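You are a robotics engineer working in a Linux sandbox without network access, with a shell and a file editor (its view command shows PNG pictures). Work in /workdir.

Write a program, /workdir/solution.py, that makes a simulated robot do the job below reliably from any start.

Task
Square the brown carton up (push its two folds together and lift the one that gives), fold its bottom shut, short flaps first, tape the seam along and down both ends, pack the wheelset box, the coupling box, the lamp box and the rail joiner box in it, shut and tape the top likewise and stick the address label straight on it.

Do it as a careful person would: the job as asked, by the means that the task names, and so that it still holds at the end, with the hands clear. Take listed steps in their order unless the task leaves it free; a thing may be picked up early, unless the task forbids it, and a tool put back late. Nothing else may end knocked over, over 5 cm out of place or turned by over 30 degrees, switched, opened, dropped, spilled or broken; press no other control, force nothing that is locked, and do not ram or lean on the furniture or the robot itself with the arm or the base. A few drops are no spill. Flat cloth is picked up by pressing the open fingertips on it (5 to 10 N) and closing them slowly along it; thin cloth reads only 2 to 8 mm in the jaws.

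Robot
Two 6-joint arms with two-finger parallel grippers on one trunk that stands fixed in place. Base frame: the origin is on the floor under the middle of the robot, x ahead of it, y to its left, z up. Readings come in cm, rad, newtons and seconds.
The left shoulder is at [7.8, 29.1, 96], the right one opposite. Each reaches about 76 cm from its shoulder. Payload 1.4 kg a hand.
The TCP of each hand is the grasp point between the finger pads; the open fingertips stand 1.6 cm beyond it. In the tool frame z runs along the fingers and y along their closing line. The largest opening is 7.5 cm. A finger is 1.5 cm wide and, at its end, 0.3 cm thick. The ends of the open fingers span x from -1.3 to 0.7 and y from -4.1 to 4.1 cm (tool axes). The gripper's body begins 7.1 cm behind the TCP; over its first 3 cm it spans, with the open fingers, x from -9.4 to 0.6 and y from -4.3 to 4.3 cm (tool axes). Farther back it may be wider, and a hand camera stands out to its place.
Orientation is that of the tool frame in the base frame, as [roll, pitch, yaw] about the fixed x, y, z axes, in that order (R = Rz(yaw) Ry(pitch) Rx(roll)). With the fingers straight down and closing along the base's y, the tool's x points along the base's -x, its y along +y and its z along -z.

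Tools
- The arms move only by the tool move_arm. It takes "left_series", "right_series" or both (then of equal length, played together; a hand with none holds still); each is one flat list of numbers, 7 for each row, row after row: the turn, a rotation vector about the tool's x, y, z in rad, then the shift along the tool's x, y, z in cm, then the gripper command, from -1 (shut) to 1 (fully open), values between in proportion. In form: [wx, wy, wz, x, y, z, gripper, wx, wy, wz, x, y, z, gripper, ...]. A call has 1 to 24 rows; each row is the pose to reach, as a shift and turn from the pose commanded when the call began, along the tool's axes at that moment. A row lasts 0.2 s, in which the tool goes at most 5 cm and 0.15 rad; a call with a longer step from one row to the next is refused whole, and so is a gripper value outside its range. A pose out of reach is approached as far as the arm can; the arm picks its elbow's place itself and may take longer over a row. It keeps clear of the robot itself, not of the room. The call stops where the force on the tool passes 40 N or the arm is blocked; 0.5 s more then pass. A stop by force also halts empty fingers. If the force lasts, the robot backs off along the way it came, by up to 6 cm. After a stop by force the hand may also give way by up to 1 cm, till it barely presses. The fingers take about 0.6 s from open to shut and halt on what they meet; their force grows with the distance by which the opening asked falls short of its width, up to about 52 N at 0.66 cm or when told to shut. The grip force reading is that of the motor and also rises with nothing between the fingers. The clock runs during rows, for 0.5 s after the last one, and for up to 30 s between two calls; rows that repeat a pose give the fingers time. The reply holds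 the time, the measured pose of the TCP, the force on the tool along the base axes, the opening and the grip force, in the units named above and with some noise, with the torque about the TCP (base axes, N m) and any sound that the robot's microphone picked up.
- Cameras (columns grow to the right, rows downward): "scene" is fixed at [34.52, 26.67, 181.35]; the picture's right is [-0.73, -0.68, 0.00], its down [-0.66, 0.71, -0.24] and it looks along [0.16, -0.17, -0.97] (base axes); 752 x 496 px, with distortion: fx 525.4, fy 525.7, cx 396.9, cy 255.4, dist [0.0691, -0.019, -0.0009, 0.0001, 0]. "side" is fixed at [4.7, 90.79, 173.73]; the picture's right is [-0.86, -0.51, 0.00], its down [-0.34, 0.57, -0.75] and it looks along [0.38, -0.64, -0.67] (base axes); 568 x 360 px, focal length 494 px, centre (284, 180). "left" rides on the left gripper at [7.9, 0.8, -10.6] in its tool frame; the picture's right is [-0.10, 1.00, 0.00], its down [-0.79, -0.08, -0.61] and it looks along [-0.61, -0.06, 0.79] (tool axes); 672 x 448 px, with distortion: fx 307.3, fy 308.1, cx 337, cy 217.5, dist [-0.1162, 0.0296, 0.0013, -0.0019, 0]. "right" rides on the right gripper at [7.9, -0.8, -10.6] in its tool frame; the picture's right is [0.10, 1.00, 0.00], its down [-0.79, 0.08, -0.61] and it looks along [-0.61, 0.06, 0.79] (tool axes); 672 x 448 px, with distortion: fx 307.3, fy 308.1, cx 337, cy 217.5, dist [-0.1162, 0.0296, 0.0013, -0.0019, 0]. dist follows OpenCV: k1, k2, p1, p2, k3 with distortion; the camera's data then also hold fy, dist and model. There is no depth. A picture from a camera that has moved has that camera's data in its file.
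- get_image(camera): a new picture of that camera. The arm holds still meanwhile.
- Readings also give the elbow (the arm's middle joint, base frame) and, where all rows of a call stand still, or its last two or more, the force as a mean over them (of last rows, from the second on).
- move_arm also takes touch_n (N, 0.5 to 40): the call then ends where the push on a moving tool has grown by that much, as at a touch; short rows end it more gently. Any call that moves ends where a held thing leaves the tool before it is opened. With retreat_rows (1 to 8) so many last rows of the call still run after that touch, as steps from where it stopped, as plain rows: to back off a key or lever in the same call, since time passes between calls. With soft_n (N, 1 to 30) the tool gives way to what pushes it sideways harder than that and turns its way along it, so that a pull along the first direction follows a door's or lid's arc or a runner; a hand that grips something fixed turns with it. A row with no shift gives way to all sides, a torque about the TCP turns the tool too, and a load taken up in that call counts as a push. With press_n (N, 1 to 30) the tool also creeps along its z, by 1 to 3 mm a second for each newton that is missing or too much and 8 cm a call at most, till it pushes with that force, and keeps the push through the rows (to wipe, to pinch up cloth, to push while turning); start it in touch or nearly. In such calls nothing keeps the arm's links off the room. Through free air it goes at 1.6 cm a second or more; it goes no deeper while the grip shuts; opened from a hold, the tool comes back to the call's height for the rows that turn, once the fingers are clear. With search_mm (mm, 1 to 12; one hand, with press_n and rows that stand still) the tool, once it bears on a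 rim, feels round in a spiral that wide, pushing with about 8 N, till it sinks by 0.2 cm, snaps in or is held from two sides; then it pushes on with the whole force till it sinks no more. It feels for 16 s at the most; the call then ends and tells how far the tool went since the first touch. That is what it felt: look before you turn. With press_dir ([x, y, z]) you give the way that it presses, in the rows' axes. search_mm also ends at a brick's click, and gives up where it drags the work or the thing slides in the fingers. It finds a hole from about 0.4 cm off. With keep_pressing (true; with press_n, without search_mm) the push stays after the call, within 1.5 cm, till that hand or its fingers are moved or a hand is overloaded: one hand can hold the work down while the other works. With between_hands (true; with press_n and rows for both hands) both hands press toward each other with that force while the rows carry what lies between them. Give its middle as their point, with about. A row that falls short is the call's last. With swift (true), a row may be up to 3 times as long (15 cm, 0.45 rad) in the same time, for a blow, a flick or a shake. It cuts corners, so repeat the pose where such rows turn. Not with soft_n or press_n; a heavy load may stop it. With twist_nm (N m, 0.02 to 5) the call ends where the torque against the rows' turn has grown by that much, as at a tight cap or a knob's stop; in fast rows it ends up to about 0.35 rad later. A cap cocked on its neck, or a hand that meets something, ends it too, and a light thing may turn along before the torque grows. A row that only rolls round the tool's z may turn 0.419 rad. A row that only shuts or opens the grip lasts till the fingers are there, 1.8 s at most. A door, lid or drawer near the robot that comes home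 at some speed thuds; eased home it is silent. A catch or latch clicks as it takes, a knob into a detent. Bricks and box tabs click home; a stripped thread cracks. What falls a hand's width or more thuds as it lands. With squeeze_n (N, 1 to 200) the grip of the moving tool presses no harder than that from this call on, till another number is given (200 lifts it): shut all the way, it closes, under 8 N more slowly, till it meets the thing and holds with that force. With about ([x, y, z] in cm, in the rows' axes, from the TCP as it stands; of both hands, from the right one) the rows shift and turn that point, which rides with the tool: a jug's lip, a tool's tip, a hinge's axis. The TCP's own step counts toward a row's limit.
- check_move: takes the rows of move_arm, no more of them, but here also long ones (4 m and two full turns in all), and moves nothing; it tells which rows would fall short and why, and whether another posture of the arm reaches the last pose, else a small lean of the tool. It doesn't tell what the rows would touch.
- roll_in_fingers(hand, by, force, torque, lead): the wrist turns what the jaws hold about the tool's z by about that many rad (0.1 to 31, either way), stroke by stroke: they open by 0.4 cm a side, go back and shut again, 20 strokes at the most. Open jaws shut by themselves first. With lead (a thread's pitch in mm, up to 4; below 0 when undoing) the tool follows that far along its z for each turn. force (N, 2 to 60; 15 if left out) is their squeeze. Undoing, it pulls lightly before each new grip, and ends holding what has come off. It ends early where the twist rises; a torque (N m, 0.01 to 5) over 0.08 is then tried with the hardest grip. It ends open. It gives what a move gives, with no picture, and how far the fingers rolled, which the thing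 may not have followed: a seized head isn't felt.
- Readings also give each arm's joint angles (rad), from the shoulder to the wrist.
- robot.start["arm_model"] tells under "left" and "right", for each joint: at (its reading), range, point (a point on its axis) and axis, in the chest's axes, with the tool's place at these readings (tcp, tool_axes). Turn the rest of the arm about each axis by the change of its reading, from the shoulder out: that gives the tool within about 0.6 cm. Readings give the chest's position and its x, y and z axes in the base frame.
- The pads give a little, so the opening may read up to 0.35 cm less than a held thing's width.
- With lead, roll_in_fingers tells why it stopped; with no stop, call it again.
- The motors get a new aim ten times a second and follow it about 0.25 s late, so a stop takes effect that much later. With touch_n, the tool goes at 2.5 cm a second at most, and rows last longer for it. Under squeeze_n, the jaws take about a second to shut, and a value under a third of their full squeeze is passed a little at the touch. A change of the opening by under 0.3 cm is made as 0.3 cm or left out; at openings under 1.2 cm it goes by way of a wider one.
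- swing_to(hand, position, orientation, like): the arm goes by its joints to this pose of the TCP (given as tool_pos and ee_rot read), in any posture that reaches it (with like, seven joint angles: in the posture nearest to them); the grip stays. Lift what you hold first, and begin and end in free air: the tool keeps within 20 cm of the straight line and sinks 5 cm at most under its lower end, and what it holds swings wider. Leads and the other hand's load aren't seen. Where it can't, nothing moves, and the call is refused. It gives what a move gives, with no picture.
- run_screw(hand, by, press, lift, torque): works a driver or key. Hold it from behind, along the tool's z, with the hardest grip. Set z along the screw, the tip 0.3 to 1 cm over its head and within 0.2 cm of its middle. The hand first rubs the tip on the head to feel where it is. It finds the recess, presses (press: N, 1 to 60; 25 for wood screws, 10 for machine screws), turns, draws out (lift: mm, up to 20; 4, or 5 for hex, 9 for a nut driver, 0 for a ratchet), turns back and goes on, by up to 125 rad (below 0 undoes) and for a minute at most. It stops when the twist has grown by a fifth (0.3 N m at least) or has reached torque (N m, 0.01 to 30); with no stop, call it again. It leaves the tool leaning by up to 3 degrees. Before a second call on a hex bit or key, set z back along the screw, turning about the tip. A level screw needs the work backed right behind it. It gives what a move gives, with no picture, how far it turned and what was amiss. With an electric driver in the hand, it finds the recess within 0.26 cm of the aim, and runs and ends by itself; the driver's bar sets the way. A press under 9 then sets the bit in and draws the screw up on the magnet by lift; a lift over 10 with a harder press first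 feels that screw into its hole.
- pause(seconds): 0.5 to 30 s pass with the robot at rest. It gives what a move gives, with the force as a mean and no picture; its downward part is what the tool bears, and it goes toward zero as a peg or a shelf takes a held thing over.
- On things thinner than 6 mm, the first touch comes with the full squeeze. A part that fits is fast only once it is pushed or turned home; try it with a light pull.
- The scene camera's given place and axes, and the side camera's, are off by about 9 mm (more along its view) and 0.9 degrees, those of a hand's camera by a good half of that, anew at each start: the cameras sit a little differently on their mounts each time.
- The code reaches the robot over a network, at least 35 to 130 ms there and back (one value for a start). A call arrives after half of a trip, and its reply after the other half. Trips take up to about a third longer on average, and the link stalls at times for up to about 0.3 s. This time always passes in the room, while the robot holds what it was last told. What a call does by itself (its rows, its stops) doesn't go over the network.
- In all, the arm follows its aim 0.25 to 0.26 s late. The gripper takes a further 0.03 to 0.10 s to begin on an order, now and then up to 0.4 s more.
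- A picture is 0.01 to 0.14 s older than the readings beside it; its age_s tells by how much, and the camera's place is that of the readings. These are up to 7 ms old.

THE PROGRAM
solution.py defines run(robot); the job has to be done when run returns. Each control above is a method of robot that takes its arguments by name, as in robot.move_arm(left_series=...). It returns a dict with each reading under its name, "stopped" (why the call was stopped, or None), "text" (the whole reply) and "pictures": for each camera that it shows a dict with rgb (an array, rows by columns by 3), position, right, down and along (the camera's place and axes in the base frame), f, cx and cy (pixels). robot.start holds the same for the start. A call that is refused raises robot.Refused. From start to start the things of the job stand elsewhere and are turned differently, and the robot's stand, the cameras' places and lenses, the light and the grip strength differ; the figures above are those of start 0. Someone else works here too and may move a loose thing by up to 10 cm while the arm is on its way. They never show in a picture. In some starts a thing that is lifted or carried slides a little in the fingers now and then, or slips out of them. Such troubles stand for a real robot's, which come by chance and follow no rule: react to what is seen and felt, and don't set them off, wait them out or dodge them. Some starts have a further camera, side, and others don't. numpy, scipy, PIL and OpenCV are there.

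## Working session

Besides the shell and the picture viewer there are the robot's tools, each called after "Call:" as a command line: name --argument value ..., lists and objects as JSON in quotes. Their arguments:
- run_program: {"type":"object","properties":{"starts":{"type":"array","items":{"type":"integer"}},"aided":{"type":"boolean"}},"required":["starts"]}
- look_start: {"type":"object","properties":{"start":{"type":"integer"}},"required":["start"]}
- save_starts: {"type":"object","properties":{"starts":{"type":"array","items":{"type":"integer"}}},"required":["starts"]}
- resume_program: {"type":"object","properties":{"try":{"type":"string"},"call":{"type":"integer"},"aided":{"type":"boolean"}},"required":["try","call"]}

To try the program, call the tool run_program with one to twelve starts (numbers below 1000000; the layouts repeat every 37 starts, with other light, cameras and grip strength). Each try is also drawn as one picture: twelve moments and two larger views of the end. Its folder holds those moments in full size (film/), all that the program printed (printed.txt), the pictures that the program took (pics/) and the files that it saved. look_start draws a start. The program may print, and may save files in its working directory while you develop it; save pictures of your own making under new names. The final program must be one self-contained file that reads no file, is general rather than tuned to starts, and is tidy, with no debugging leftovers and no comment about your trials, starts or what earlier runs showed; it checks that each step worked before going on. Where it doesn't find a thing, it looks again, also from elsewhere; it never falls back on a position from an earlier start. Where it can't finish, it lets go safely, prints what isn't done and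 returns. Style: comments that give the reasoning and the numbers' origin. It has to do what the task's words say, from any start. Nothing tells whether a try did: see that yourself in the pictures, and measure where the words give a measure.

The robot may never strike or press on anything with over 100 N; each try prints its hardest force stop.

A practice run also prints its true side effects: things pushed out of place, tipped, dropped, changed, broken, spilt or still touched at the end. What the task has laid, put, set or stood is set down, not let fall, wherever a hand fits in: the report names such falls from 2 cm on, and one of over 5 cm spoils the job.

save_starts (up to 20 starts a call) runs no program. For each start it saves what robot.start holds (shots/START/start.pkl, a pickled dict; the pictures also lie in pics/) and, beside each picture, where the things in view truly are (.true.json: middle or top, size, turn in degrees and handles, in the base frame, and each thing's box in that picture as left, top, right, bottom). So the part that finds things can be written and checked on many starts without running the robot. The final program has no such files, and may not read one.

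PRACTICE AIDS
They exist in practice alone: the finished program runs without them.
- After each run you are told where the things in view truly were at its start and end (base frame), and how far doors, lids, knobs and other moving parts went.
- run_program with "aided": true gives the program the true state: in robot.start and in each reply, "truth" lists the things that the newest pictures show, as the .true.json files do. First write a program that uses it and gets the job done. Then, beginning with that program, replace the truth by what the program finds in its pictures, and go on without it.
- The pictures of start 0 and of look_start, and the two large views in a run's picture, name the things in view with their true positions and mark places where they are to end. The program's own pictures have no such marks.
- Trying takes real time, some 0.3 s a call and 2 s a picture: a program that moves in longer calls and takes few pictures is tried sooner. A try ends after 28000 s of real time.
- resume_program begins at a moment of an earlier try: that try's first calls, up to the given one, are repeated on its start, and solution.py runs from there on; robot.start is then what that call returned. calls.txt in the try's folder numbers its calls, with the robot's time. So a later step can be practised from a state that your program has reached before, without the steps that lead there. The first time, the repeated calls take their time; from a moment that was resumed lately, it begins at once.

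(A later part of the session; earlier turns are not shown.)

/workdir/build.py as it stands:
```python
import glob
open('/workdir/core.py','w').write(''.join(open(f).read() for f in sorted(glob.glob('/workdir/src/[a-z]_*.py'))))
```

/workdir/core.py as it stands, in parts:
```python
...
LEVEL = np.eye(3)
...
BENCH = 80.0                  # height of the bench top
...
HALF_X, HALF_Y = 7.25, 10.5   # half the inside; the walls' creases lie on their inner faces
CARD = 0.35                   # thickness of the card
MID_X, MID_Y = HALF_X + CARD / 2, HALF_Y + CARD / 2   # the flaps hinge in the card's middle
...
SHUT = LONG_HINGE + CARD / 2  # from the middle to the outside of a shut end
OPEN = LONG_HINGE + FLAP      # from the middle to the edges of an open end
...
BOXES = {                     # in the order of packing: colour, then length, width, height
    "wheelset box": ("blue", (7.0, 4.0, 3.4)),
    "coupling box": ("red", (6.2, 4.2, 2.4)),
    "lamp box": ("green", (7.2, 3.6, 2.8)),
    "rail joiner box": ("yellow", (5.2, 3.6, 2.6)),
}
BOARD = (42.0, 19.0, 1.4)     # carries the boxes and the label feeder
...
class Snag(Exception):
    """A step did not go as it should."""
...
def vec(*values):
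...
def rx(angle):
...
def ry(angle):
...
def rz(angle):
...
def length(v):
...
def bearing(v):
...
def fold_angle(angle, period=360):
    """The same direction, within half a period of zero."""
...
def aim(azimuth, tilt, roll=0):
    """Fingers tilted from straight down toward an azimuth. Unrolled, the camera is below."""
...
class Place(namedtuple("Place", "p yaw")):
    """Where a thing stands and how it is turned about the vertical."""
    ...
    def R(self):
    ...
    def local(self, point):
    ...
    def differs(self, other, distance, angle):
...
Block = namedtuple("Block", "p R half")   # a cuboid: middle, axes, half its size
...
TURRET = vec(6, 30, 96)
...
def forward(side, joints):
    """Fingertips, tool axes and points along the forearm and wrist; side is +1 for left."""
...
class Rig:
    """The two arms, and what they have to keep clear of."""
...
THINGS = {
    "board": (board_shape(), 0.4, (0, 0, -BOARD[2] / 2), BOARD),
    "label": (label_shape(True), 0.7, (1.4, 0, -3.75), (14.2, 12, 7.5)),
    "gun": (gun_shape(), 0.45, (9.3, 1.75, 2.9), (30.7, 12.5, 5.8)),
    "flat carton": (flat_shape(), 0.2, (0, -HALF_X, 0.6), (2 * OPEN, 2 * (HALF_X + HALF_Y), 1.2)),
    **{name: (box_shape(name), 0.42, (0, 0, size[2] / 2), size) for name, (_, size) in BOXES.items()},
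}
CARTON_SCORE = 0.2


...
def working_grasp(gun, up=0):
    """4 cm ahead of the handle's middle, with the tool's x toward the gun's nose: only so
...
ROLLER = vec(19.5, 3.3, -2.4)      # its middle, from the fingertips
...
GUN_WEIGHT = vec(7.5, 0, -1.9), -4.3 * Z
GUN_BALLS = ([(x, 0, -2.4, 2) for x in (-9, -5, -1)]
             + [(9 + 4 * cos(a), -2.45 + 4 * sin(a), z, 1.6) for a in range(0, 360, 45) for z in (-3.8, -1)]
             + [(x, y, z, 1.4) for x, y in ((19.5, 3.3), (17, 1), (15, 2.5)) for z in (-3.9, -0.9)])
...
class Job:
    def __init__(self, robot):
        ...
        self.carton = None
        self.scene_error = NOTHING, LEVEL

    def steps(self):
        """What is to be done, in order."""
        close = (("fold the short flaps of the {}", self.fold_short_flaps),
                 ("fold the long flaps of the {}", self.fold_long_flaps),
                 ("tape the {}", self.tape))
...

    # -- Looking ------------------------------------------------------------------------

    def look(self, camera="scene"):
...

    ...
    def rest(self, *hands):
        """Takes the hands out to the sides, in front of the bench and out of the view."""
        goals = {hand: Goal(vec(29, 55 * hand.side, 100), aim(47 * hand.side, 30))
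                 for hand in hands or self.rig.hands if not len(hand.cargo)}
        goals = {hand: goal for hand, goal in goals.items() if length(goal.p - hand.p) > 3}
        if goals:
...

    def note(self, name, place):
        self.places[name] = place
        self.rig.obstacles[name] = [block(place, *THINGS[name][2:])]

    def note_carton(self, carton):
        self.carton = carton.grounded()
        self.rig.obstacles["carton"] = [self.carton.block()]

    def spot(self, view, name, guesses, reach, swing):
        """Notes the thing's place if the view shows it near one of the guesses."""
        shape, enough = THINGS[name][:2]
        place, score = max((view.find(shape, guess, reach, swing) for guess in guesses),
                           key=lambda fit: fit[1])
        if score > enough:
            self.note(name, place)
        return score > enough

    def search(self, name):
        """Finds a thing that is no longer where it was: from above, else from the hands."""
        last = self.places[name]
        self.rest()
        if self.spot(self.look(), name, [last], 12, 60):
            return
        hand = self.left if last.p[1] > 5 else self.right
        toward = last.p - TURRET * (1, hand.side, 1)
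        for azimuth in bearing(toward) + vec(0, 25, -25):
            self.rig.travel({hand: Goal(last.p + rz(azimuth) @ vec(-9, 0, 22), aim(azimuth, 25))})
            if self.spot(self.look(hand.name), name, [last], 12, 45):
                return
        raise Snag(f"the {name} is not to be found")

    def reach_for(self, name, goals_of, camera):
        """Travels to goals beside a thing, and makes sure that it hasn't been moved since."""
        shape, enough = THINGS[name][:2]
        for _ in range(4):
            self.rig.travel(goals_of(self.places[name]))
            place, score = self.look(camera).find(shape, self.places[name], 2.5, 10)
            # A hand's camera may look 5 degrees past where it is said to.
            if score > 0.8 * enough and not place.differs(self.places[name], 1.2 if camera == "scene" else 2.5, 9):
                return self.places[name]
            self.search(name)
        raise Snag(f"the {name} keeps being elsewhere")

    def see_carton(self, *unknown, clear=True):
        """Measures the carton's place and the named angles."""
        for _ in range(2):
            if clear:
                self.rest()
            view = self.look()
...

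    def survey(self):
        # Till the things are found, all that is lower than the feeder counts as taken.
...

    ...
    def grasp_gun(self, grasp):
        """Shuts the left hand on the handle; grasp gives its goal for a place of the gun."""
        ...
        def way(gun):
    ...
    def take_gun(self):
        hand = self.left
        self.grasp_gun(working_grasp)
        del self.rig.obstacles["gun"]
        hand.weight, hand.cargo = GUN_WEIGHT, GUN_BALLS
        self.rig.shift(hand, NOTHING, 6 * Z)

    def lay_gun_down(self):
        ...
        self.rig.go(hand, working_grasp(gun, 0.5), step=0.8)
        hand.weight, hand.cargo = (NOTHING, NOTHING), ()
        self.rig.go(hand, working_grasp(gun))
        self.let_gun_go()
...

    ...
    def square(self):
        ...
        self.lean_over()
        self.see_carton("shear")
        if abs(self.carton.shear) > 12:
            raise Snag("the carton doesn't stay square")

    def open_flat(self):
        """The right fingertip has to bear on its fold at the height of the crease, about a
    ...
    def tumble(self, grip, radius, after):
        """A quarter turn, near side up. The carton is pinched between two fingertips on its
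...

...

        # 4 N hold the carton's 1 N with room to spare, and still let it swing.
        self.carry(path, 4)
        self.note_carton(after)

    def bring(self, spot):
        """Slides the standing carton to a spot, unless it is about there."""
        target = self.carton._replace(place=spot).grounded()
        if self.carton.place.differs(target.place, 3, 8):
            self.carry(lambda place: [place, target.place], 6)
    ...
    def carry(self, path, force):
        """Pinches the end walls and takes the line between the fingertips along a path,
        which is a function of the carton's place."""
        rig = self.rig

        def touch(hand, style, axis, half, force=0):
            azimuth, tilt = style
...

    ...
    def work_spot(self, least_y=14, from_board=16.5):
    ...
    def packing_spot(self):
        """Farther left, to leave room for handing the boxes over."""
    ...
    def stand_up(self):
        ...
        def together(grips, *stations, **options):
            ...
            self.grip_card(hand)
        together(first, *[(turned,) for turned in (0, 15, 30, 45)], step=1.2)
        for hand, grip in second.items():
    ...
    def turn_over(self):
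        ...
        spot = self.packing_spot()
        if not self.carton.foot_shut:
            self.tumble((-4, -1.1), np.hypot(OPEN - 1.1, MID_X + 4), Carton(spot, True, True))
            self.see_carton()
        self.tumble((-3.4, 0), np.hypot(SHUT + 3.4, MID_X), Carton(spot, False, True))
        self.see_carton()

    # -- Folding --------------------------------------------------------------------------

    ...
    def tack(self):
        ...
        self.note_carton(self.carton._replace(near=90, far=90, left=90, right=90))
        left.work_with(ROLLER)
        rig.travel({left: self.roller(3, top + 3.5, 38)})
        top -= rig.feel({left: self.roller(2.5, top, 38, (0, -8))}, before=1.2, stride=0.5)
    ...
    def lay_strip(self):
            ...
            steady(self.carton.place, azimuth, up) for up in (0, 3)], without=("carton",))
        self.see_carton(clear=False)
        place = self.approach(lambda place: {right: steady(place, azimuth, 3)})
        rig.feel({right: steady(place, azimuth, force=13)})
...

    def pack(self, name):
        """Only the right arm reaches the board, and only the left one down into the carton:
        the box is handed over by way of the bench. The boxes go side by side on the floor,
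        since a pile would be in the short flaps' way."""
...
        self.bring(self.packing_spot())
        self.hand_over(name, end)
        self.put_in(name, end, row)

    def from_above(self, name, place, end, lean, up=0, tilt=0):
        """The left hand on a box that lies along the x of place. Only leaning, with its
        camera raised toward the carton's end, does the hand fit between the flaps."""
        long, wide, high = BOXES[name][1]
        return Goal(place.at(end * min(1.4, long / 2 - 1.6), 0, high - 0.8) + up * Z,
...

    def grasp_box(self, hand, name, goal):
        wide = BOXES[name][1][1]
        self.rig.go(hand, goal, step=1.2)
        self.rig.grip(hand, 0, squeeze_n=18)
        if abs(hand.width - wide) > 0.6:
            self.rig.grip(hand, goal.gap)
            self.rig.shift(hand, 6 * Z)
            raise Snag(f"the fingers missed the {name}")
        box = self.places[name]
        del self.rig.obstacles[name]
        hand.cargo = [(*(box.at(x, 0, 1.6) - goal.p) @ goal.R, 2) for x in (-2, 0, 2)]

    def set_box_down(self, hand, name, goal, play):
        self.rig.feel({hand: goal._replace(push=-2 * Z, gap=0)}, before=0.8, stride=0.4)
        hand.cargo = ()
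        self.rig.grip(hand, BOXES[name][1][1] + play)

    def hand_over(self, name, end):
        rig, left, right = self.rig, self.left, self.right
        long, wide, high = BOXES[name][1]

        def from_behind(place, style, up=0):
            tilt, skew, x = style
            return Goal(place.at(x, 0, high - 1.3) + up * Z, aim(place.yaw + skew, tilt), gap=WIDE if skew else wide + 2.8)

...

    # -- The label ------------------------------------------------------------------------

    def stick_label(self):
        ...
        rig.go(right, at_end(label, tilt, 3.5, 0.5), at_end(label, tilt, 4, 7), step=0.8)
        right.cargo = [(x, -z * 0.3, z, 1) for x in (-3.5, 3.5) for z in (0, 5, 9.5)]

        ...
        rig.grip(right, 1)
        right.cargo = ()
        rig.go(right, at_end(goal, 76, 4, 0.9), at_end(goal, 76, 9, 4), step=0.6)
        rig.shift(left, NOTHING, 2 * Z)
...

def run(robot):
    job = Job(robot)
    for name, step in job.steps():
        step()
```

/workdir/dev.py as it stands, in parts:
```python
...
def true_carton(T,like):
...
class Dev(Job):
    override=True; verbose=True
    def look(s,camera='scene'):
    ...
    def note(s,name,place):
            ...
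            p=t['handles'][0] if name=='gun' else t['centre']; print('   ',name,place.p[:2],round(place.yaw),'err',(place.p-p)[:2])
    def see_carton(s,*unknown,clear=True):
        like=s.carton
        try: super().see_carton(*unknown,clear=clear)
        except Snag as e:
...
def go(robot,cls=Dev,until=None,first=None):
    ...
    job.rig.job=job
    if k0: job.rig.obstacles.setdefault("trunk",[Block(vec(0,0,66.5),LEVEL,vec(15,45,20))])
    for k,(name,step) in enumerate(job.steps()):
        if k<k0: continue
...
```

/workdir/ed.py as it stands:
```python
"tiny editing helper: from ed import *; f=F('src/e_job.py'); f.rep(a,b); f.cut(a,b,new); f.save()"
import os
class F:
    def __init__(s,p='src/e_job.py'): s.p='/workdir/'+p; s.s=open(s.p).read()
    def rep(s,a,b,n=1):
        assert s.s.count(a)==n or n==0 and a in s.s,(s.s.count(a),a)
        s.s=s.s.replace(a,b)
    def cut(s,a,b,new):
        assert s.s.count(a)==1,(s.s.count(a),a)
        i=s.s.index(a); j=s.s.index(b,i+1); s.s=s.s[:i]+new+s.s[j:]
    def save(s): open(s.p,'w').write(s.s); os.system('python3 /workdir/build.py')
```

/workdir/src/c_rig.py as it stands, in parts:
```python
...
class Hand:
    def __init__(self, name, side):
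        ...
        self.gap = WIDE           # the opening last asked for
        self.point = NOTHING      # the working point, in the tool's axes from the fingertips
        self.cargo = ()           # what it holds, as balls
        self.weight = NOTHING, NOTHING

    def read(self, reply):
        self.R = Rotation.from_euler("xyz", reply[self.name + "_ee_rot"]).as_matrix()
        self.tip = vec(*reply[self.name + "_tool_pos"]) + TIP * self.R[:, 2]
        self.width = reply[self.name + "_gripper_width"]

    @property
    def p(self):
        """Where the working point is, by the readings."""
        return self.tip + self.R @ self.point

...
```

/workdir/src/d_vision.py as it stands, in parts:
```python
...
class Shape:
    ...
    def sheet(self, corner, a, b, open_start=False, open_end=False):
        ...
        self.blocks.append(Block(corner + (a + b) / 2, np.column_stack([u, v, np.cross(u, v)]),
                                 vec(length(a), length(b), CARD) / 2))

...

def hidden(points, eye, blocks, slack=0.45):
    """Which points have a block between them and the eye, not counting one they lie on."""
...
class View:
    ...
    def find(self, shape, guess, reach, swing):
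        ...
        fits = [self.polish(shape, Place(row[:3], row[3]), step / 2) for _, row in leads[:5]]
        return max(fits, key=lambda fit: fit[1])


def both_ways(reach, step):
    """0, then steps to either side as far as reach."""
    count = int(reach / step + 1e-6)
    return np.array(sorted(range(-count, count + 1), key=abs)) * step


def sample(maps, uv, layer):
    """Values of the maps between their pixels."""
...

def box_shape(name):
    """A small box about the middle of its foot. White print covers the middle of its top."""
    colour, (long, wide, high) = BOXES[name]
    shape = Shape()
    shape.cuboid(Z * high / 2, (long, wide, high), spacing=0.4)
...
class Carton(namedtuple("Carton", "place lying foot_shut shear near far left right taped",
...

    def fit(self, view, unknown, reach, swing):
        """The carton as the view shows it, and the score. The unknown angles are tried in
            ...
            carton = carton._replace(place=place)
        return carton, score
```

View /workdir/v/m.png

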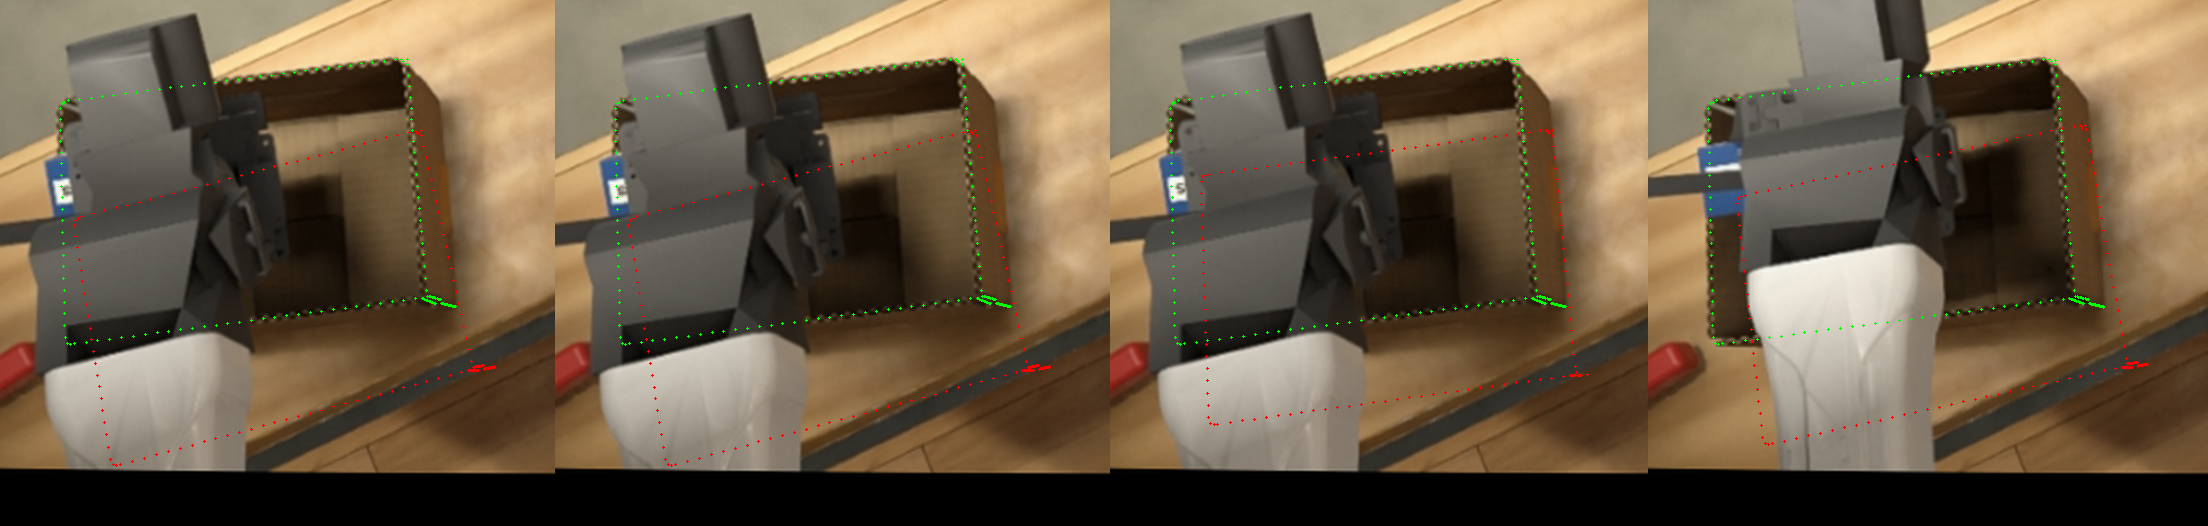

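```bash
cd /workdir; python3 - <<'E'
from ed import *
f=F('src/d_vision.py')
f.rep('''                                 vec(length(a), length(b), CARD) / 2))''','''                                 vec(length(a), length(b), 0.03) / 2))''')
f.rep('slack=0.45','slack=0.25')
f.save()
E
cat > t_cf3.py <<'E'
from t_cf import *
rng=np.random.default_rng(0)
for f in [f for g in sys.argv[1:] for f in sorted(glob.glob('runs/'+g+'.pkl'))]:
    d,v=load(f); c=d['carton']
    if d['camera']!='scene' or c is None or d['by'] not in('see_carton','approach'): continue
    t=true_carton(d['truth'],c)
    if not t or t[1]>10: continue
    t=t[0].grounded()
    if f[5:8] in('072','073') and c.near>85 and d['n']>207: c=c._replace(taped=True)
    sh=c.shape(); p0,s0=v.polish(sh,t.place); W=[]
    for k in range(25):
        a=rng.uniform(0,360); g=Place(t.place.p+rng.uniform(2.5,10)*vec(cos(a),sin(a),0),t.place.yaw+rng.normal()*3)
        p,s=v.polish(sh,g)
        if not p.differs(g,.8,3): W.append(s)
    a,s=c._replace(place=t.place).fit(v,(),13,40)
    print(f[5:8],d['n'],d['by'][:3],'true %.2f'%s0,(p0.p-t.place.p)[:2],'wrong',np.sort(W)[::-1][:3]*100,'far','BAD %.2f'%s if a.place.differs(t.place,.8,3) else 'ok')
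E
python3 t_cf3.py '074*/look*' '073*/look_[2-4]*' '072*/look_[01]*' | awk '$3=="app" || /BAD/ || NR%3==0'
```

```text
074 275 app true 0.37 [0.2 0. ] wrong [10.9  9.3] far BAD 0.36
074 276 see true 0.36 [0.2 0. ] wrong [17.8 12.2 11.3] far BAD 0.36
074 278 app true 0.37 [0.3 0. ] wrong [19.9 14.9 13.3] far BAD 0.37
073 219 app true 0.40 [-0.1 -0.2] wrong [27.9 27.8 26.7] far ok
073 236 app true 0.44 [ 0.  -0.1] wrong [23.6 21.6 21.2] far ok
073 250 see true 0.40 [-0.3 -0.1] wrong [22.6 18.7 14.9] far ok
073 274 app true 0.35 [-0.1 -0.1] wrong [30.4 28.5 28.5] far ok
073 313 app true 0.37 [-0.  -0.1] wrong [12.  10.6  9.9] far ok
073 346 app true 0.34 [ 0.1 -0.1] wrong [29.9 20.6 20.3] far ok
073 356 see true 0.38 [0.1 0. ] wrong [22.2 22.2 14.8] far ok
073 381 app true 0.35 [0.5 0.1] wrong [23.6 22.6 14.8] far ok
073 393 app true 0.41 [-0.3 -0.1] wrong [24.3 23.3 22.1] far ok
073 407 app true 0.40 [-0.2 -0. ] wrong [19.4 17.2 16.7] far ok
073 414 see true 0.41 [ 0.  -0.1] wrong [25.9 24.  20.1] far ok
073 418 app true 0.35 [-0.1 -0. ] wrong [14.8 14.6 13.3] far ok
073 436 app true 0.40 [-0.3  0.1] wrong [20.7 19.5 16.4] far ok
072 62 app true 0.45 [-0.   0.1] wrong [12.3  9.1  9.1] far ok
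072 82 app true 0.41 [0.1 0.3] wrong [21.5 21.3 14. ] far ok
072 96 app true 0.39 [0.1 0.4] wrong [23.2 18.8 14.8] far ok
072 103 see true 0.40 [0.1 0.2] wrong [20.5 19.3 16.9] far ok
072 107 app true 0.40 [0.1 0.2] wrong [11.8 10.4  9.5] far ok
072 121 app true 0.32 [-0.1  0. ] wrong [27.2 25.2 22.4] far ok
072 139 app true 0.36 [ 0.1 -0.2] wrong [22.8 18.3 17.7] far ok
072 149 see true 0.36 [-0.   0.2] wrong [17.4 16.2 11.5] far ok
072 157 app true 0.37 [-0.1  0.1] wrong [26.9 26.7] far ok
072 180 app true 0.37 [0.1 0.3] wrong [17.9 17.5 17.4] far ok
```

```bash
cd /workdir; python3 - <<'E'
from ed import *
f=F()
f.rep('''        self.scene_error = NOTHING, LEVEL

    def steps''','''        self.scene_error = NOTHING, LEVEL
        self.sizes = {name: size for name, (_, size) in BOXES.items()}   # as they lie
        self.attitudes = []    # how else the carton may be lying if a turn goes wrong
        self.way_out = []      # takes the left hand out of the carton

    def steps''')
f.rep('''    # -- Looking ------------------------------------------------------------------------
''','''    def attempt(self, step):
        """Every step starts from what it finds, so after a snag it can simply be run again."""
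        for tries in range(TRIES):
            try:
                if tries:
                    self.clear_hands()
                    self.take_stock()
                return step()
            except (Snag, self.robot.Refused) as snag:
                if tries == TRIES - 1:
                    raise Snag(str(snag)) from snag
                print(f"Once more, since {snag}.")

    def clear_hands(self):
        """Lets go of the carton, backs away from it and puts down what is carried."""
        rig = self.rig
        for hand in rig.hands:
            hand.restart()
            if hand.holds in THINGS and hand.holds != "label" and hand.width < 1:
                self.note(hand.holds, self.places[hand.holds])
                hand.let_go()
        pinching = [hand for hand in rig.hands if not hand.holds and 0.12 < hand.width and hand.gap == 0]
        if pinching:
            rig.send({hand: [hand.goal._replace(gap=hand.width + 1.5)] * 3 for hand in pinching})
        way_out, self.way_out = self.way_out, []
        above = [goal for goal in way_out if goal.p[2] > self.left.p[2]]
        if above:
            rig.go(self.left, *above)
        for hand in rig.hands:
            # The best of some short ways: back along the fingers, up, or out to either side.
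            ways = [4 * way + 2 * Z for way in (-hand.R[:, 2], Z, Y, -Y, -X)]
            eases = [rig.ease(hand, [Goal(hand.p + way, hand.R)]) for way in ways]
            if rig.ease(hand, [hand.goal]) < 1 and max(eases) > rig.ease(hand, [hand.goal]):
                rig.shift(hand, ways[np.argmax(eases)], step=1)
        if self.left.holds == "gun":
            self.lay_gun_down()

    def take_stock(self):
        if self.carton:
            self.see_carton("shear", "near", "far", "left", "right")

    def give_up(self):
        for wind_down in (self.clear_hands, self.put_boxes_down, self.rest):
            try:
                wind_down()
            except (Snag, self.robot.Refused) as snag:
                print(f"While letting go: {snag}.")

    # -- Looking ------------------------------------------------------------------------
''')
f.rep('''CARTON_SCORE = 0.2
''','''CARTON_SCORE = 0.22
TRIES = 5
''')
f.cut('''        """Takes the hands out to the sides, in front''','''        goals = {hand: goal for hand''','''        """Takes the hands out of the view: out to the sides, or with a load to its refuge."""
        goals = {hand: hand.refuge if hand.holds else Goal(vec(29, 55 * hand.side, 100), aim(47 * hand.side, 30))
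                 for hand in hands or self.rig.hands}
''')
f.cut('''    def note(self, name, place):''','''    def note_carton''','''    def note(self, name, place):
        self.places[name] = place
        bulk = ((0, 0, self.sizes[name][2] / 2), self.sizes[name]) if name in BOXES else THINGS[name][2:]
        self.rig.obstacles[name] = [block(place, *bulk)]

    def shape(self, name):
        return box_shape(name, self.sizes[name]) if name in BOXES else THINGS[name][0]

''')
f.rep('''    **{name: (box_shape(name), 0.42, (0, 0, size[2] / 2), size) for name, (_, size) in BOXES.items()},''','''    **{name: (None, 0.42) for name in BOXES},''')
f.cut('''    def spot(self, view''','''    def survey''','''    def spot(self, view, name, guesses, reach, swing):
        """Notes the thing's place if the view shows it near one of the guesses."""
        place, score = max((view.find(self.shape(name), guess, reach, swing) for guess in guesses),
                           key=lambda fit: fit[1])
        if name in BOXES and swing == 90:
            # A box that may have fallen can lie on any face, and on the board or beside it.
            place = place._replace(p=vec(*place.p[:2], self.ground(place.p)))
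            long, wide, high = BOXES[name][1]
            fits = [(*view.find(box_shape(name, size), place, 2, 90), size, bonus) for size, bonus in (
                ((long, wide, high), 0.05), ((long, high, wide), 0), ((wide, high, long), 0))]
            place, score, self.sizes[name], _ = max(fits, key=lambda fit: fit[1] + fit[3])
        if score > THINGS[name][1]:
            self.note(name, place)
        return score > THINGS[name][1]

    def ground(self, point):
        """The height of what lies under a point: the carton's floor, the board or the bench."""
        for place, half, height in ((self.carton and self.carton.place, (HALF_X, HALF_Y), 2 * CARD),
                                    (self.places["board"], (BOARD[0] / 2, BOARD[1] / 2), BOARD[2])):
            if place and (np.abs(place.local(point)[:2]) < half).all():
                return BENCH + height
        return BENCH

    def search(self, name):
        """Finds a thing that is no longer where it was: from above, else from the hands."""
        last = self.places[name]
        reach, swing = (22, 90) if name in BOXES else (12, 45)
        self.rest()
        if self.spot(self.look(), name, [last], reach, swing):
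            return
        hand = self.left if last.p[1] > 5 else self.right
        toward = last.p - TURRET * (1, hand.side, 1)
        for azimuth in bearing(toward) + vec(0, 25, -25):
            goal = self.rig.choose(hand, [Goal(last.p + rz(azimuth) @ vec(-back, 0, 22), aim(azimuth, 16 + back))
                                          for back in (9, 15, 21)], lambda goal: [goal])
            self.rig.travel({hand: goal})
            if self.spot(self.look(hand.name), name, [last], 12, swing):
                return
        raise Snag(f"the {name} is not to be found")

    def reach_for(self, name, goals_of, camera):
        """Travels to goals beside a thing, and makes sure that it hasn't been moved since."""
        for _ in range(3):
            before = self.places[name]
            self.rig.travel(goals_of(before))
            # A hand's camera may look 5 degrees past where it is said to.
            if self.look(camera).confirms(self.shape(name), before, 0.8 * THINGS[name][1],
                                          1.2 if camera == "scene" else 2.5):
                return before
            self.search(name)
            if length(self.places[name].p - before.p) < 1:
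                self.rig.travel(goals_of(self.places[name]))
                return self.places[name]
        raise Snag(f"the {name} keeps being elsewhere")

    def see_carton(self, *unknown):
        """Measures the carton's place and the named angles, and tells how it lies."""
        for _ in range(2):
            self.rest()
            view = self.look()
            carton, score = max((guess.fit(view, unknown) for guess in (self.carton, *self.attitudes)),
                                key=lambda fit: fit[1])
            if score > CARTON_SCORE:
                self.attitudes = []
                return self.note_carton(carton)
            unknown = "shear", "near", "far", "left", "right"
        raise Snag("the carton is not to be seen as it should be")

    def approach(self, goals_of):
        """Travels to goals beside the carton, and makes sure that it hasn't been moved."""
        for _ in range(3):
            before = self.carton.place
            self.rig.travel(goals_of(before))
            if self.look().confirms(self.carton.shape(), before, CARTON_SCORE, 0.8):
                return before
            self.see_carton()
            if not self.carton.place.differs(before, 0.8, 3):
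                self.rig.travel(goals_of(self.carton.place))
                return self.carton.place
        raise Snag("the carton keeps being elsewhere")

''')
f.rep('''        self.grasp_gun(working_grasp)
        del self.rig.obstacles["gun"]
        hand.weight, hand.cargo = GUN_WEIGHT, GUN_BALLS
        self.rig.shift(hand, NOTHING, 6 * Z)
''','''        gun = self.grasp_gun(working_grasp)
        del self.rig.obstacles["gun"]
        hand.take("gun", GUN_BALLS, working_grasp(gun, 6), GUN_WEIGHT)
        self.rig.shift(hand, NOTHING, 6 * Z)
        hand.work_with(ROLLER)
        hand.refuge = hand.goal
''')
f.rep('''        hand.weight, hand.cargo = (NOTHING, NOTHING), ()
''','''        hand.let_go()
''')
f.rep('''        left.work_with(ROLLER)
''','',2)
f.rep('''        self.see_carton(clear=False)
''','''        self.note_carton(self.carton.mended(self.look()))
''')
f.rep('''        # 4 N hold the carton's 1 N with room to spare, and still let it swing.
        self.carry(path, 4)
        self.note_carton(after)
''','''        # 4 N hold the carton's 1 N with room to spare, and still let it swing.
        self.attitudes = [after, self.carton._replace(place=after.place).grounded()]
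        self.carry(path, 4)
        self.note_carton(after)
        self.see_carton()
        if self.carton.lying != after.lying:
            raise Snag("the carton has swung back")
''')
f.cut('''        if not self.carton.foot_shut:
            self.tumble''','''    # -- Folding''','''        if not self.carton.foot_shut:
            self.tumble((-4, -1.1), np.hypot(OPEN - 1.1, MID_X + 4), Carton(spot, True, True))
        if self.carton.lying:
            self.tumble((-3.4, 0), np.hypot(SHUT + 3.4, MID_X), Carton(spot, False, True))

''')
f.rep('''        rig = self.rig
        spot = self.work_spot()._replace(yaw=0)
''','''        if not self.carton.lying:
            return
        rig = self.rig
        spot = self.work_spot()._replace(yaw=0)
''')
f.rep('''        together(first, *[(turned,) for turned in (0, 15, 30, 45)], step=1.2)''','''        self.attitudes = [self.carton._replace(place=spot, lying=lying).grounded() for lying in (True, False)]
        together(first, *[(turned,) for turned in (0, 15, 30, 45)], step=1.2)''')
f.rep('''        self.see_carton("shear")

    def grip_card''','''        self.see_carton("shear")
        if self.carton.lying:
            raise Snag("the carton has fallen back")

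    def grip_card''')
f.cut('''    def pack(self, name):''','''    # -- The label''','''    def pack(self, name):
        """Only the right arm reaches the board, and only the left one down into the carton:
        the box is handed over by way of the bench. The boxes go side by side on the floor,
        since a pile would be in the short flaps' way."""
        end, row = ((1, 1), (-1, 1), (1, -1), (-1, -1))[list(BOXES).index(name)]
        self.put_boxes_down()
        if name in self.lost:
            self.search(name)
        self.lost.add(name)
        if not self.is_packed(name):
            self.bring(self.packing_spot())
            if self.left_grasp(name, self.places[name], end)[1] < 0.4:
                self.hand_over(name, end)
            self.put_in(name, end, row)
            self.search(name)
            self.see_carton()
            if not self.is_packed(name):
                raise Snag(f"the {name} is not in the carton")
        del self.rig.obstacles[name]

    def is_packed(self, name):
        return self.ground(self.places[name].p) == BENCH + 2 * CARD

    def from_above(self, name, place, end, lean, up=0, tilt=0):
        """The left hand on a box that lies along the x of place. Only leaning, with its
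        camera raised toward the carton's end, does the hand fit between the flaps."""
        long, wide, high = self.sizes[name]
        return Goal(place.at(end * min(1.4, long / 2 - 1.6), 0, high - 1) + up * Z,
                    place.R @ rx(-tilt) @ ry(-end * lean) @ aim(0, 0, 90 + 90 * end), gap=wide + 2.6)

    def left_grasp(self, name, place, end):
        """How the left hand best takes a box, as a function of the height above it, and
        how easy that is."""
        def ease(grasp):
            return self.rig.ease(self.left, [grasp(0), grasp(4.5)], without=(name, "board"))

        grasps = [partial(self.from_above, name, place._replace(yaw=place.yaw + about), end, lean)
                  for lean in (PACKING_LEAN, 8) for about in (0, 180)]
        grasp = max(grasps, key=lambda grasp: min(ease(grasp), 0.6))
        return grasp, ease(grasp)

    def right_grasp(self, name, place, style, up=0):
        """The right hand on a box from behind: tilt, turn against the box, place along it."""
        tilt, skew, x = style
        _, wide, high = self.sizes[name]
        return Goal(place.at(x, 0, high - 1.3) + up * Z, aim(place.yaw + skew, tilt),
                    gap=WIDE if skew else wide + 2.8)

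    def grasp_box(self, hand, name, goal):
        rig, box = self.rig, self.places[name]
        rig.go(hand, goal, step=1.2)
        rig.grip(hand, 0, squeeze_n=18)
        if abs(hand.width - self.sizes[name][1]) > 0.6:
            rig.grip(hand, goal.gap)
            rig.shift(hand, 6 * Z)
            raise Snag(f"the fingers missed the {name}")
        del rig.obstacles[name]
        # Its refuge is over the bench to the left of the carton, where it hides nothing.
        hand.take(name, [(*(box.at(x, 0, 1.6) - goal.p) @ goal.R, 2) for x in (-2, 0, 2)],
                  Goal(vec(self.front + 8, self.carton.place.p[1] + 24 * hand.side, 92), aim(0, 15)))
        hand.source = goal._replace(gap=0), box
        rig.shift(hand, 4.5 * Z)

    def set_box_down(self, hand, goal, place, play):
        name = hand.holds
        self.rig.feel({hand: goal._replace(push=-2 * Z, gap=0)}, before=0.8, stride=0.4)
        hand.let_go()
        self.note(name, place)
        self.rig.grip(hand, self.sizes[name][1] + play)

    def put_boxes_down(self):
        """Takes a box that a snag has left in a hand back to where it came from."""
        for hand in self.rig.hands:
            if hand.holds in BOXES:
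                goal, place = hand.source
                self.rig.travel({hand: goal._replace(p=goal.p + 3.5 * Z)})
                self.set_box_down(hand, goal, place, 2)
                self.rig.shift(hand, 4.5 * Z)

    def hand_over(self, name, end):
        rig, right = self.rig, self.right
        long = self.sizes[name][0]

        def easiest(place):
            place = place._replace(yaw=fold_angle(place.yaw - 20, 180) + 20)
            styles = [(tilt, skew, x) for skew in (0, 15, -15, 28) for x in (0, 1.3 - long / 2)
                      for tilt in (20, 28, 35, 42, 48)]
            return place, rig.choose(right, styles, lambda style: [
                self.right_grasp(name, place, style, up) for up in (0, 4.5)], without=(name, "board"))

        box, style = easiest(self.reach_for(
            name, lambda place: {right: self.right_grasp(name, *easiest(place), 4.5)}, "right"))
        self.grasp_box(right, name, self.right_grasp(name, box, style))
        style = style[0], 0, style[2]   # the fingers have turned it their way
        spots = [Place(vec(self.front + x, max(self.board_edge + 5.5, y), BENCH), yaw)
                 for y in (3, 0, -3) for x in (5, 7) for yaw in (40, 25, 55, 70)]
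        spot = rig.choose(self.left, spots, lambda spot: [
            self.from_above(name, spot, end, PACKING_LEAN, up) for up in (0, 4.5)])
        rig.travel({right: self.right_grasp(name, spot, style, 3.5)._replace(gap=0)})
        self.set_box_down(right, self.right_grasp(name, spot, style), spot, 2)
        rig.shift(right, 4.5 * Z)
        self.search(name)

    def put_in(self, name, end, row):
        rig, hand = self.rig, self.left
        box = self.reach_for(name, lambda place: {hand: self.left_grasp(name, place, end)[0](4.5)}, "left")
        self.grasp_box(hand, name, self.left_grasp(name, box, end)[0](0))
        offset = min(1.4, self.sizes[name][0] / 2 - 1.6)

        def slot(place, x):
            return Place(place.at(x, end * (6.2 - offset), 2 * CARD - SHUT), place.yaw + 90)

        # High up, the wrist has to tilt forward. The tips go out to their row once the hand's
        # body is between the walls; there, only these tilts keep both it and the motor on the
        # back of the wrist off the flaps.
        x, tilt = (3.1, 17) if row > 0 else (-2.2, -2)
        stations = (1.5, 18, 18), (1.3, 11, 12), (0.8, 6, 6), (x, 3, tilt), (x, 0.1 + 0.03 * tilt, tilt)

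        def way_in(place):
            return [self.from_above(name, slot(place, x), end, PACKING_LEAN, up, tilt)._replace(gap=None)
                    for x, up, tilt in stations]

        place = self.approach(lambda place: {hand: way_in(place)[0]})
        *way, floor = way_in(place)
        self.way_out, self.places[name] = way[::-1], slot(place, x)
        rig.go(hand, *way[1:], step=1.2)
        self.set_box_down(hand, floor, slot(place, x), 1.2)
        rig.go(hand, *self.way_out, step=2)
        self.way_out = []

''')
f.rep('''        self.way_out = []      # takes the left hand out of the carton
''','''        self.way_out = []      # takes the left hand out of the carton
        self.lost = set()      # boxes that have been handled, so that their places are in doubt
''')
f.rep('''        right.cargo = [(x, -z * 0.3, z, 1) for x in (-3.5, 3.5) for z in (0, 5, 9.5)]''','''        right.take("label", [(x, -z * 0.3, z, 1) for x in (-3.5, 3.5) for z in (0, 5, 9.5)], right.goal)''')
f.rep('''        right.cargo = ()
''','''        right.let_go()
''')
f.cut('''def run(robot):''','''        step()''','''def run(robot):
    job = Job(robot)
    steps = job.steps()
    for done, (_, step) in enumerate(steps):
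        try:
            job.attempt(step)
        except Snag as snag:
            job.give_up()
            print(f"Stopped, since {snag}. Not done: {'; '.join(name for name, _ in steps[done:])}.")
            return
    print("The carton is packed, taped and labelled.")
XXX''')
f.s=f.s[:f.s.index('XXX')]
f.save()
f=F('src/c_rig.py')
f.cut('''        self.point = NOTHING      # the working''','''    def read(self, reply):
        self.R''','''        self.point = NOTHING      # the working point, in the tool's axes from the fingertips
        self.source = None        # where it took a box from
        self.take(None, (), None)

    def take(self, name, cargo, refuge, weight=(NOTHING, NOTHING)):
        """Cargo is the thing as balls; the refuge a goal where it is out of the way."""
        self.holds, self.cargo, self.refuge, self.weight = name, cargo, refuge, weight

    def let_go(self):
        self.take(None, (), None)
        self.work_with(NOTHING)

''')
f.save()
f=F('src/d_vision.py')
f.rep('''def box_shape(name):
    """A small box about the middle of its foot. White print covers the middle of its top."""
    colour, (long, wide, high) = BOXES[name]
''','''def box_shape(name, size):
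    """A small box about the middle of its foot. White print covers the middle of its top."""
    colour, (long, wide, high) = BOXES[name][0], size
''')
f.rep('''        return max(fits, key=lambda fit: fit[1])

''','''        return max(fits, key=lambda fit: fit[1])

    def confirms(self, shape, place, enough, within):
        """Whether the thing is still at its place, and fits nowhere near much better."""
        near, score = self.find(shape, place, 0, 5) if within > 2 else self.polish(shape, place)
        best, best_score = self.find(shape, place, 3 if within > 2 else 10, 5)
        return (score > enough and length(near.p - place.p) < within
                and (length(best.p - place.p) < within or best_score < 1.15 * score))

''')
f.cut('''    def fit(self, view, unknown, reach, swing):''','''        return carton, score''','''    def mended(self, view):
        """The same, moved by the little that makes it fit the view."""
        place = view.polish(self.shape(), self.place)[0]
        return self if place.differs(self.place, 1.5, 5) else self._replace(place=place)

    def fit(self, view, unknown):
        """The carton as the view shows it, and the score. The unknown angles are tried in
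        turn, and the place is mended after each round."""
        fits = [view.polish(self.shape(), self.place), view.find(self.shape(), self.place, 12, 35)]
        place, score = fits[int(fits[1][1] > 1.05 * fits[0][1])]
        carton = self._replace(place=place)
        for steps in (both_ways(90, 10), both_ways(9, 3)) if unknown else ():
            for name in unknown:
                scale, low, high = (0.5, -75, 45) if name == "shear" else (1, -12, 93)
                angles = getattr(carton, name) + steps * scale
                tries = [carton._replace(**{name: angle}).grounded() for angle in angles if low <= angle <= high]
                carton = max(tries, key=lambda c: view.match(c.shape(), np.array([[*c.place.p, c.place.yaw]]))[0])
            place, score = view.polish(carton.shape(), carton.place)
            carton = carton._replace(place=place)
''')
f.save()
f=F('dev.py')
f.rep("def see_carton(s,*unknown,clear=True):","def see_carton(s,*unknown):")
f.rep("super().see_carton(*unknown,clear=clear)","super().see_carton(*unknown); like=s.carton")
f.rep("override=True; verbose","override=False; verbose")
f.rep("""    if k0: job.rig.obstacles.setdefault("trunk",[Block(vec(0,0,66.5),LEVEL,vec(15,45,20))])
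""","""    for h in job.rig.hands:
        if not hasattr(h,'holds'): h.take(None,(),None)
""")
f.save()
E
cat fake.py | head -70
```

```text
"""Dry run: ideal arms, truth for sight, no contacts. Finds reach and route troubles."""
import sys, time, core, util, traceback, warnings; warnings.simplefilter("ignore")
from core import *
np.set_printoptions(precision=1,suppress=True,linewidth=200)
class Fake:
    def __init__(s,st): s.start=st; s.r=dict(st); s.n=0; s.rows=0; s.worst=(9,)
    def pause(s,seconds): return s.r
    def move_arm(s,**kw):
        s.n+=1; r=s.r; r['text']='heard: rip, rip, rip, rip, rip, snap'; r['stopped']=None
        for h,side in(('left',1),('right',-1)):
            if h+'_series' not in kw: continue
            rows=np.reshape(kw[h+'_series'],(-1,7)); p0=vec(*r[h+'_tool_pos']); R0=Rotation.from_euler('xyz',r[h+'_ee_rot']).as_matrix(); s.rows+=len(rows)
            assert length(np.diff(rows[:,3:6],axis=0,prepend=0)).max()<5
            for w in rows:
                p,R=p0+R0@w[3:6],R0@turn(w[:3]); q,m=inverse(side,p+1.6*R[:,2],R)
                k=np.minimum(q-LOWEST,HIGHEST-q)
                s.worst=min(s.worst,(round(float(m),2),h[0],'D' if k.min()>m+1e-6 else 'J%d'%(k.argmin()+1),[f.name for f in traceback.extract_stack() if f.name not in('send','move','go','move_arm','<module>','shift')][-1]))
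            r[h+'_tool_pos']=p; r[h+'_ee_rot']=Rotation.from_matrix(R).as_euler('xyz'); r[h+'_gripper_width']=3.75*(w[6]+1)
        return r
class Dry(Job):
    def look(s,camera='scene'): return View(s.robot.start['pictures']['scene'])
    def calibrate(s):
        for poses in SHOWING: s.rig.travel({hand: Goal(vec(x, y, 93), aim(azimuth, 68, 90 * hand.side), gap=0) for hand, (x, y, azimuth) in zip(s.rig.hands, poses)})
    def spot(s,view,name,guesses,reach,swing):
        if name in s.places: return True
        shape=THINGS[name][0]; s.note(name,max((view.find(shape,g,reach,swing) for g in guesses),key=lambda f:f[1])[0]); return True
    def search(s,name): s.rest()
    def reach_for(s,name,goals_of,camera): s.rig.travel(goals_of(s.places[name])); s.what=name; return s.places[name]
    def see_carton(s,*a,clear=True):
        if clear: s.rest()
    def approach(s,goals_of): s.rig.travel(goals_of(s.carton.place)); s.what='flap'; return s.carton.place
def feel(s,goals,**k): s.move({h:[g] for h,g in goals.items()}); return 0
Rig.feel=feel; g0=Rig.grip; c0=Rig.choose
def grip(s,hand,gap,**k):
    g0(s,hand,gap,**k)
    if gap==0: hand.width=BOXES[job.what][1][1] if job.what in BOXES else 2.2
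def choose(s,hand,styles,goals_of,without=()):
    st=c0(s,hand,styles,goals_of,without); e=s.ease(hand,goals_of(st),without)
    if e<.5: notes.append('%s:%s ease %.1f'%(traceback.extract_stack()[-2].name,hand.name[0],e))
    return st
Rig.grip=grip; Rig.choose=choose
core.Hand.command_for=lambda s,goal:(goal.p-goal.R@s.point,goal.R)
for n in map(int,sys.argv[1:]):
    r=Fake(util.load(n)); job=Dry(r); t0=time.time(); notes=[]
    for k,(name,step) in enumerate(job.steps()):
        r.worst=(9,)
        try: step()
        except Snag as e: notes.append(f'FAIL {name}: {e} {[f.name+str(f.lineno) for f in traceback.extract_tb(e.__traceback__)[1:4]]}'); break
        if r.worst[0]<.03: notes.append(f'[{k}]{r.worst}')
    print(n,'calls',r.n,'rows',r.rows,'%.0fs'%(time.time()-t0),*notes,flush=True)
```

```bash
cd /workdir; python3 - <<'E'
from ed import *
f=F('fake.py')
f.rep("shape=THINGS[name][0]; s.note","shape=s.shape(name); s.note")
f.rep("""    def see_carton(s,*a,clear=True):
        if clear: s.rest()""","""    def see_carton(s,*a): s.rest()""")
f.rep("if gap==0: hand.width=BOXES[job.what][1][1] if job.what in BOXES else 2.2","if gap==0: hand.width=BOXES[job.what][1][1] if job.what in BOXES else 2.2 if job.what=='gun' else .27")
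f.rep("Rig.grip=grip;","Carton.mended=lambda s,v:s; Rig.grip=grip;")
f.save()
E
python3 fake.py 31 2>&1 | tail -5; cat > t_bx.py <<'E'
from t_cf import *
for n in (283,321,356,389):
    d,v=load('runs/073_start31/look_%d.pkl'%n); c=d['carton']
    j=Job.__new__(Job); j.carton=c; j.places=d['places']; j.sizes={k:s for k,(_,s) in BOXES.items()}; j.rig=type('R',(),{'obstacles':{}})
    for name in BOXES:
        t=d['truth'].get(name)
        if t and t['centre'][1]>10:
            t0=time.time(); g=Place(c.place.at(0,0,-4.25),70); s=v.find(j.shape(name),g,22,90)[1]; ok=j.spot(v,name,[g],22,90)
            print(n,name,ok,'%.2f'%s,j.places[name].p,t['centre'],t['tilt'],j.sizes[name],'%.1fs'%(time.time()-t0))
E
python3 t_bx.py
```

```text
31 calls 337 rows 3492 31s [5](0.02, 'l', 'J4', 'roll_flap') carry:l ease 0.4
283 wheelset box True 0.69 [50.3 28.2 80.7] [50.2, 28.4, 82.4] 0 (7.0, 4.0, 3.4) 4.0s
321 wheelset box True 0.68 [51.5 28.  80.7] [51.4, 28.1, 82.4] 0 (7.0, 4.0, 3.4) 4.0s
321 coupling box True 0.76 [47.2 29.8 80.7] [47.2, 29.9, 81.9] 0 (6.2, 4.2, 2.4) 3.3s
356 wheelset box True 0.68 [51.6 27.9 80.7] [51.5, 28.0, 82.4] 0 (7.0, 4.0, 3.4) 4.2s
356 coupling box True 0.75 [47.3 29.6 80.7] [47.3, 29.8, 81.9] 0 (6.2, 4.2, 2.4) 3.6s
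356 lamp box True 0.66 [46.4 21.  80.7] [46.4, 21.1, 82.1] 5 (7.2, 3.6, 2.8) 3.8s
389 wheelset box True 0.69 [52.  27.7 80.7] [52.0, 27.9, 82.4] 0 (7.0, 4.0, 3.4) 4.3s
389 coupling box True 0.75 [47.8 29.5 80.7] [47.7, 29.6, 81.9] 0 (6.2, 4.2, 2.4) 3.6s
389 lamp box True 0.49 [52.1 27.8 80.7] [46.8, 20.7, 82.1] 0 (7.2, 3.6, 2.8) 4.0s
389 rail joiner box True 0.67 [47.9 18.9 80.7] [47.4, 18.7, 84.8] 0 (5.2, 3.6, 2.6) 3.2s
```

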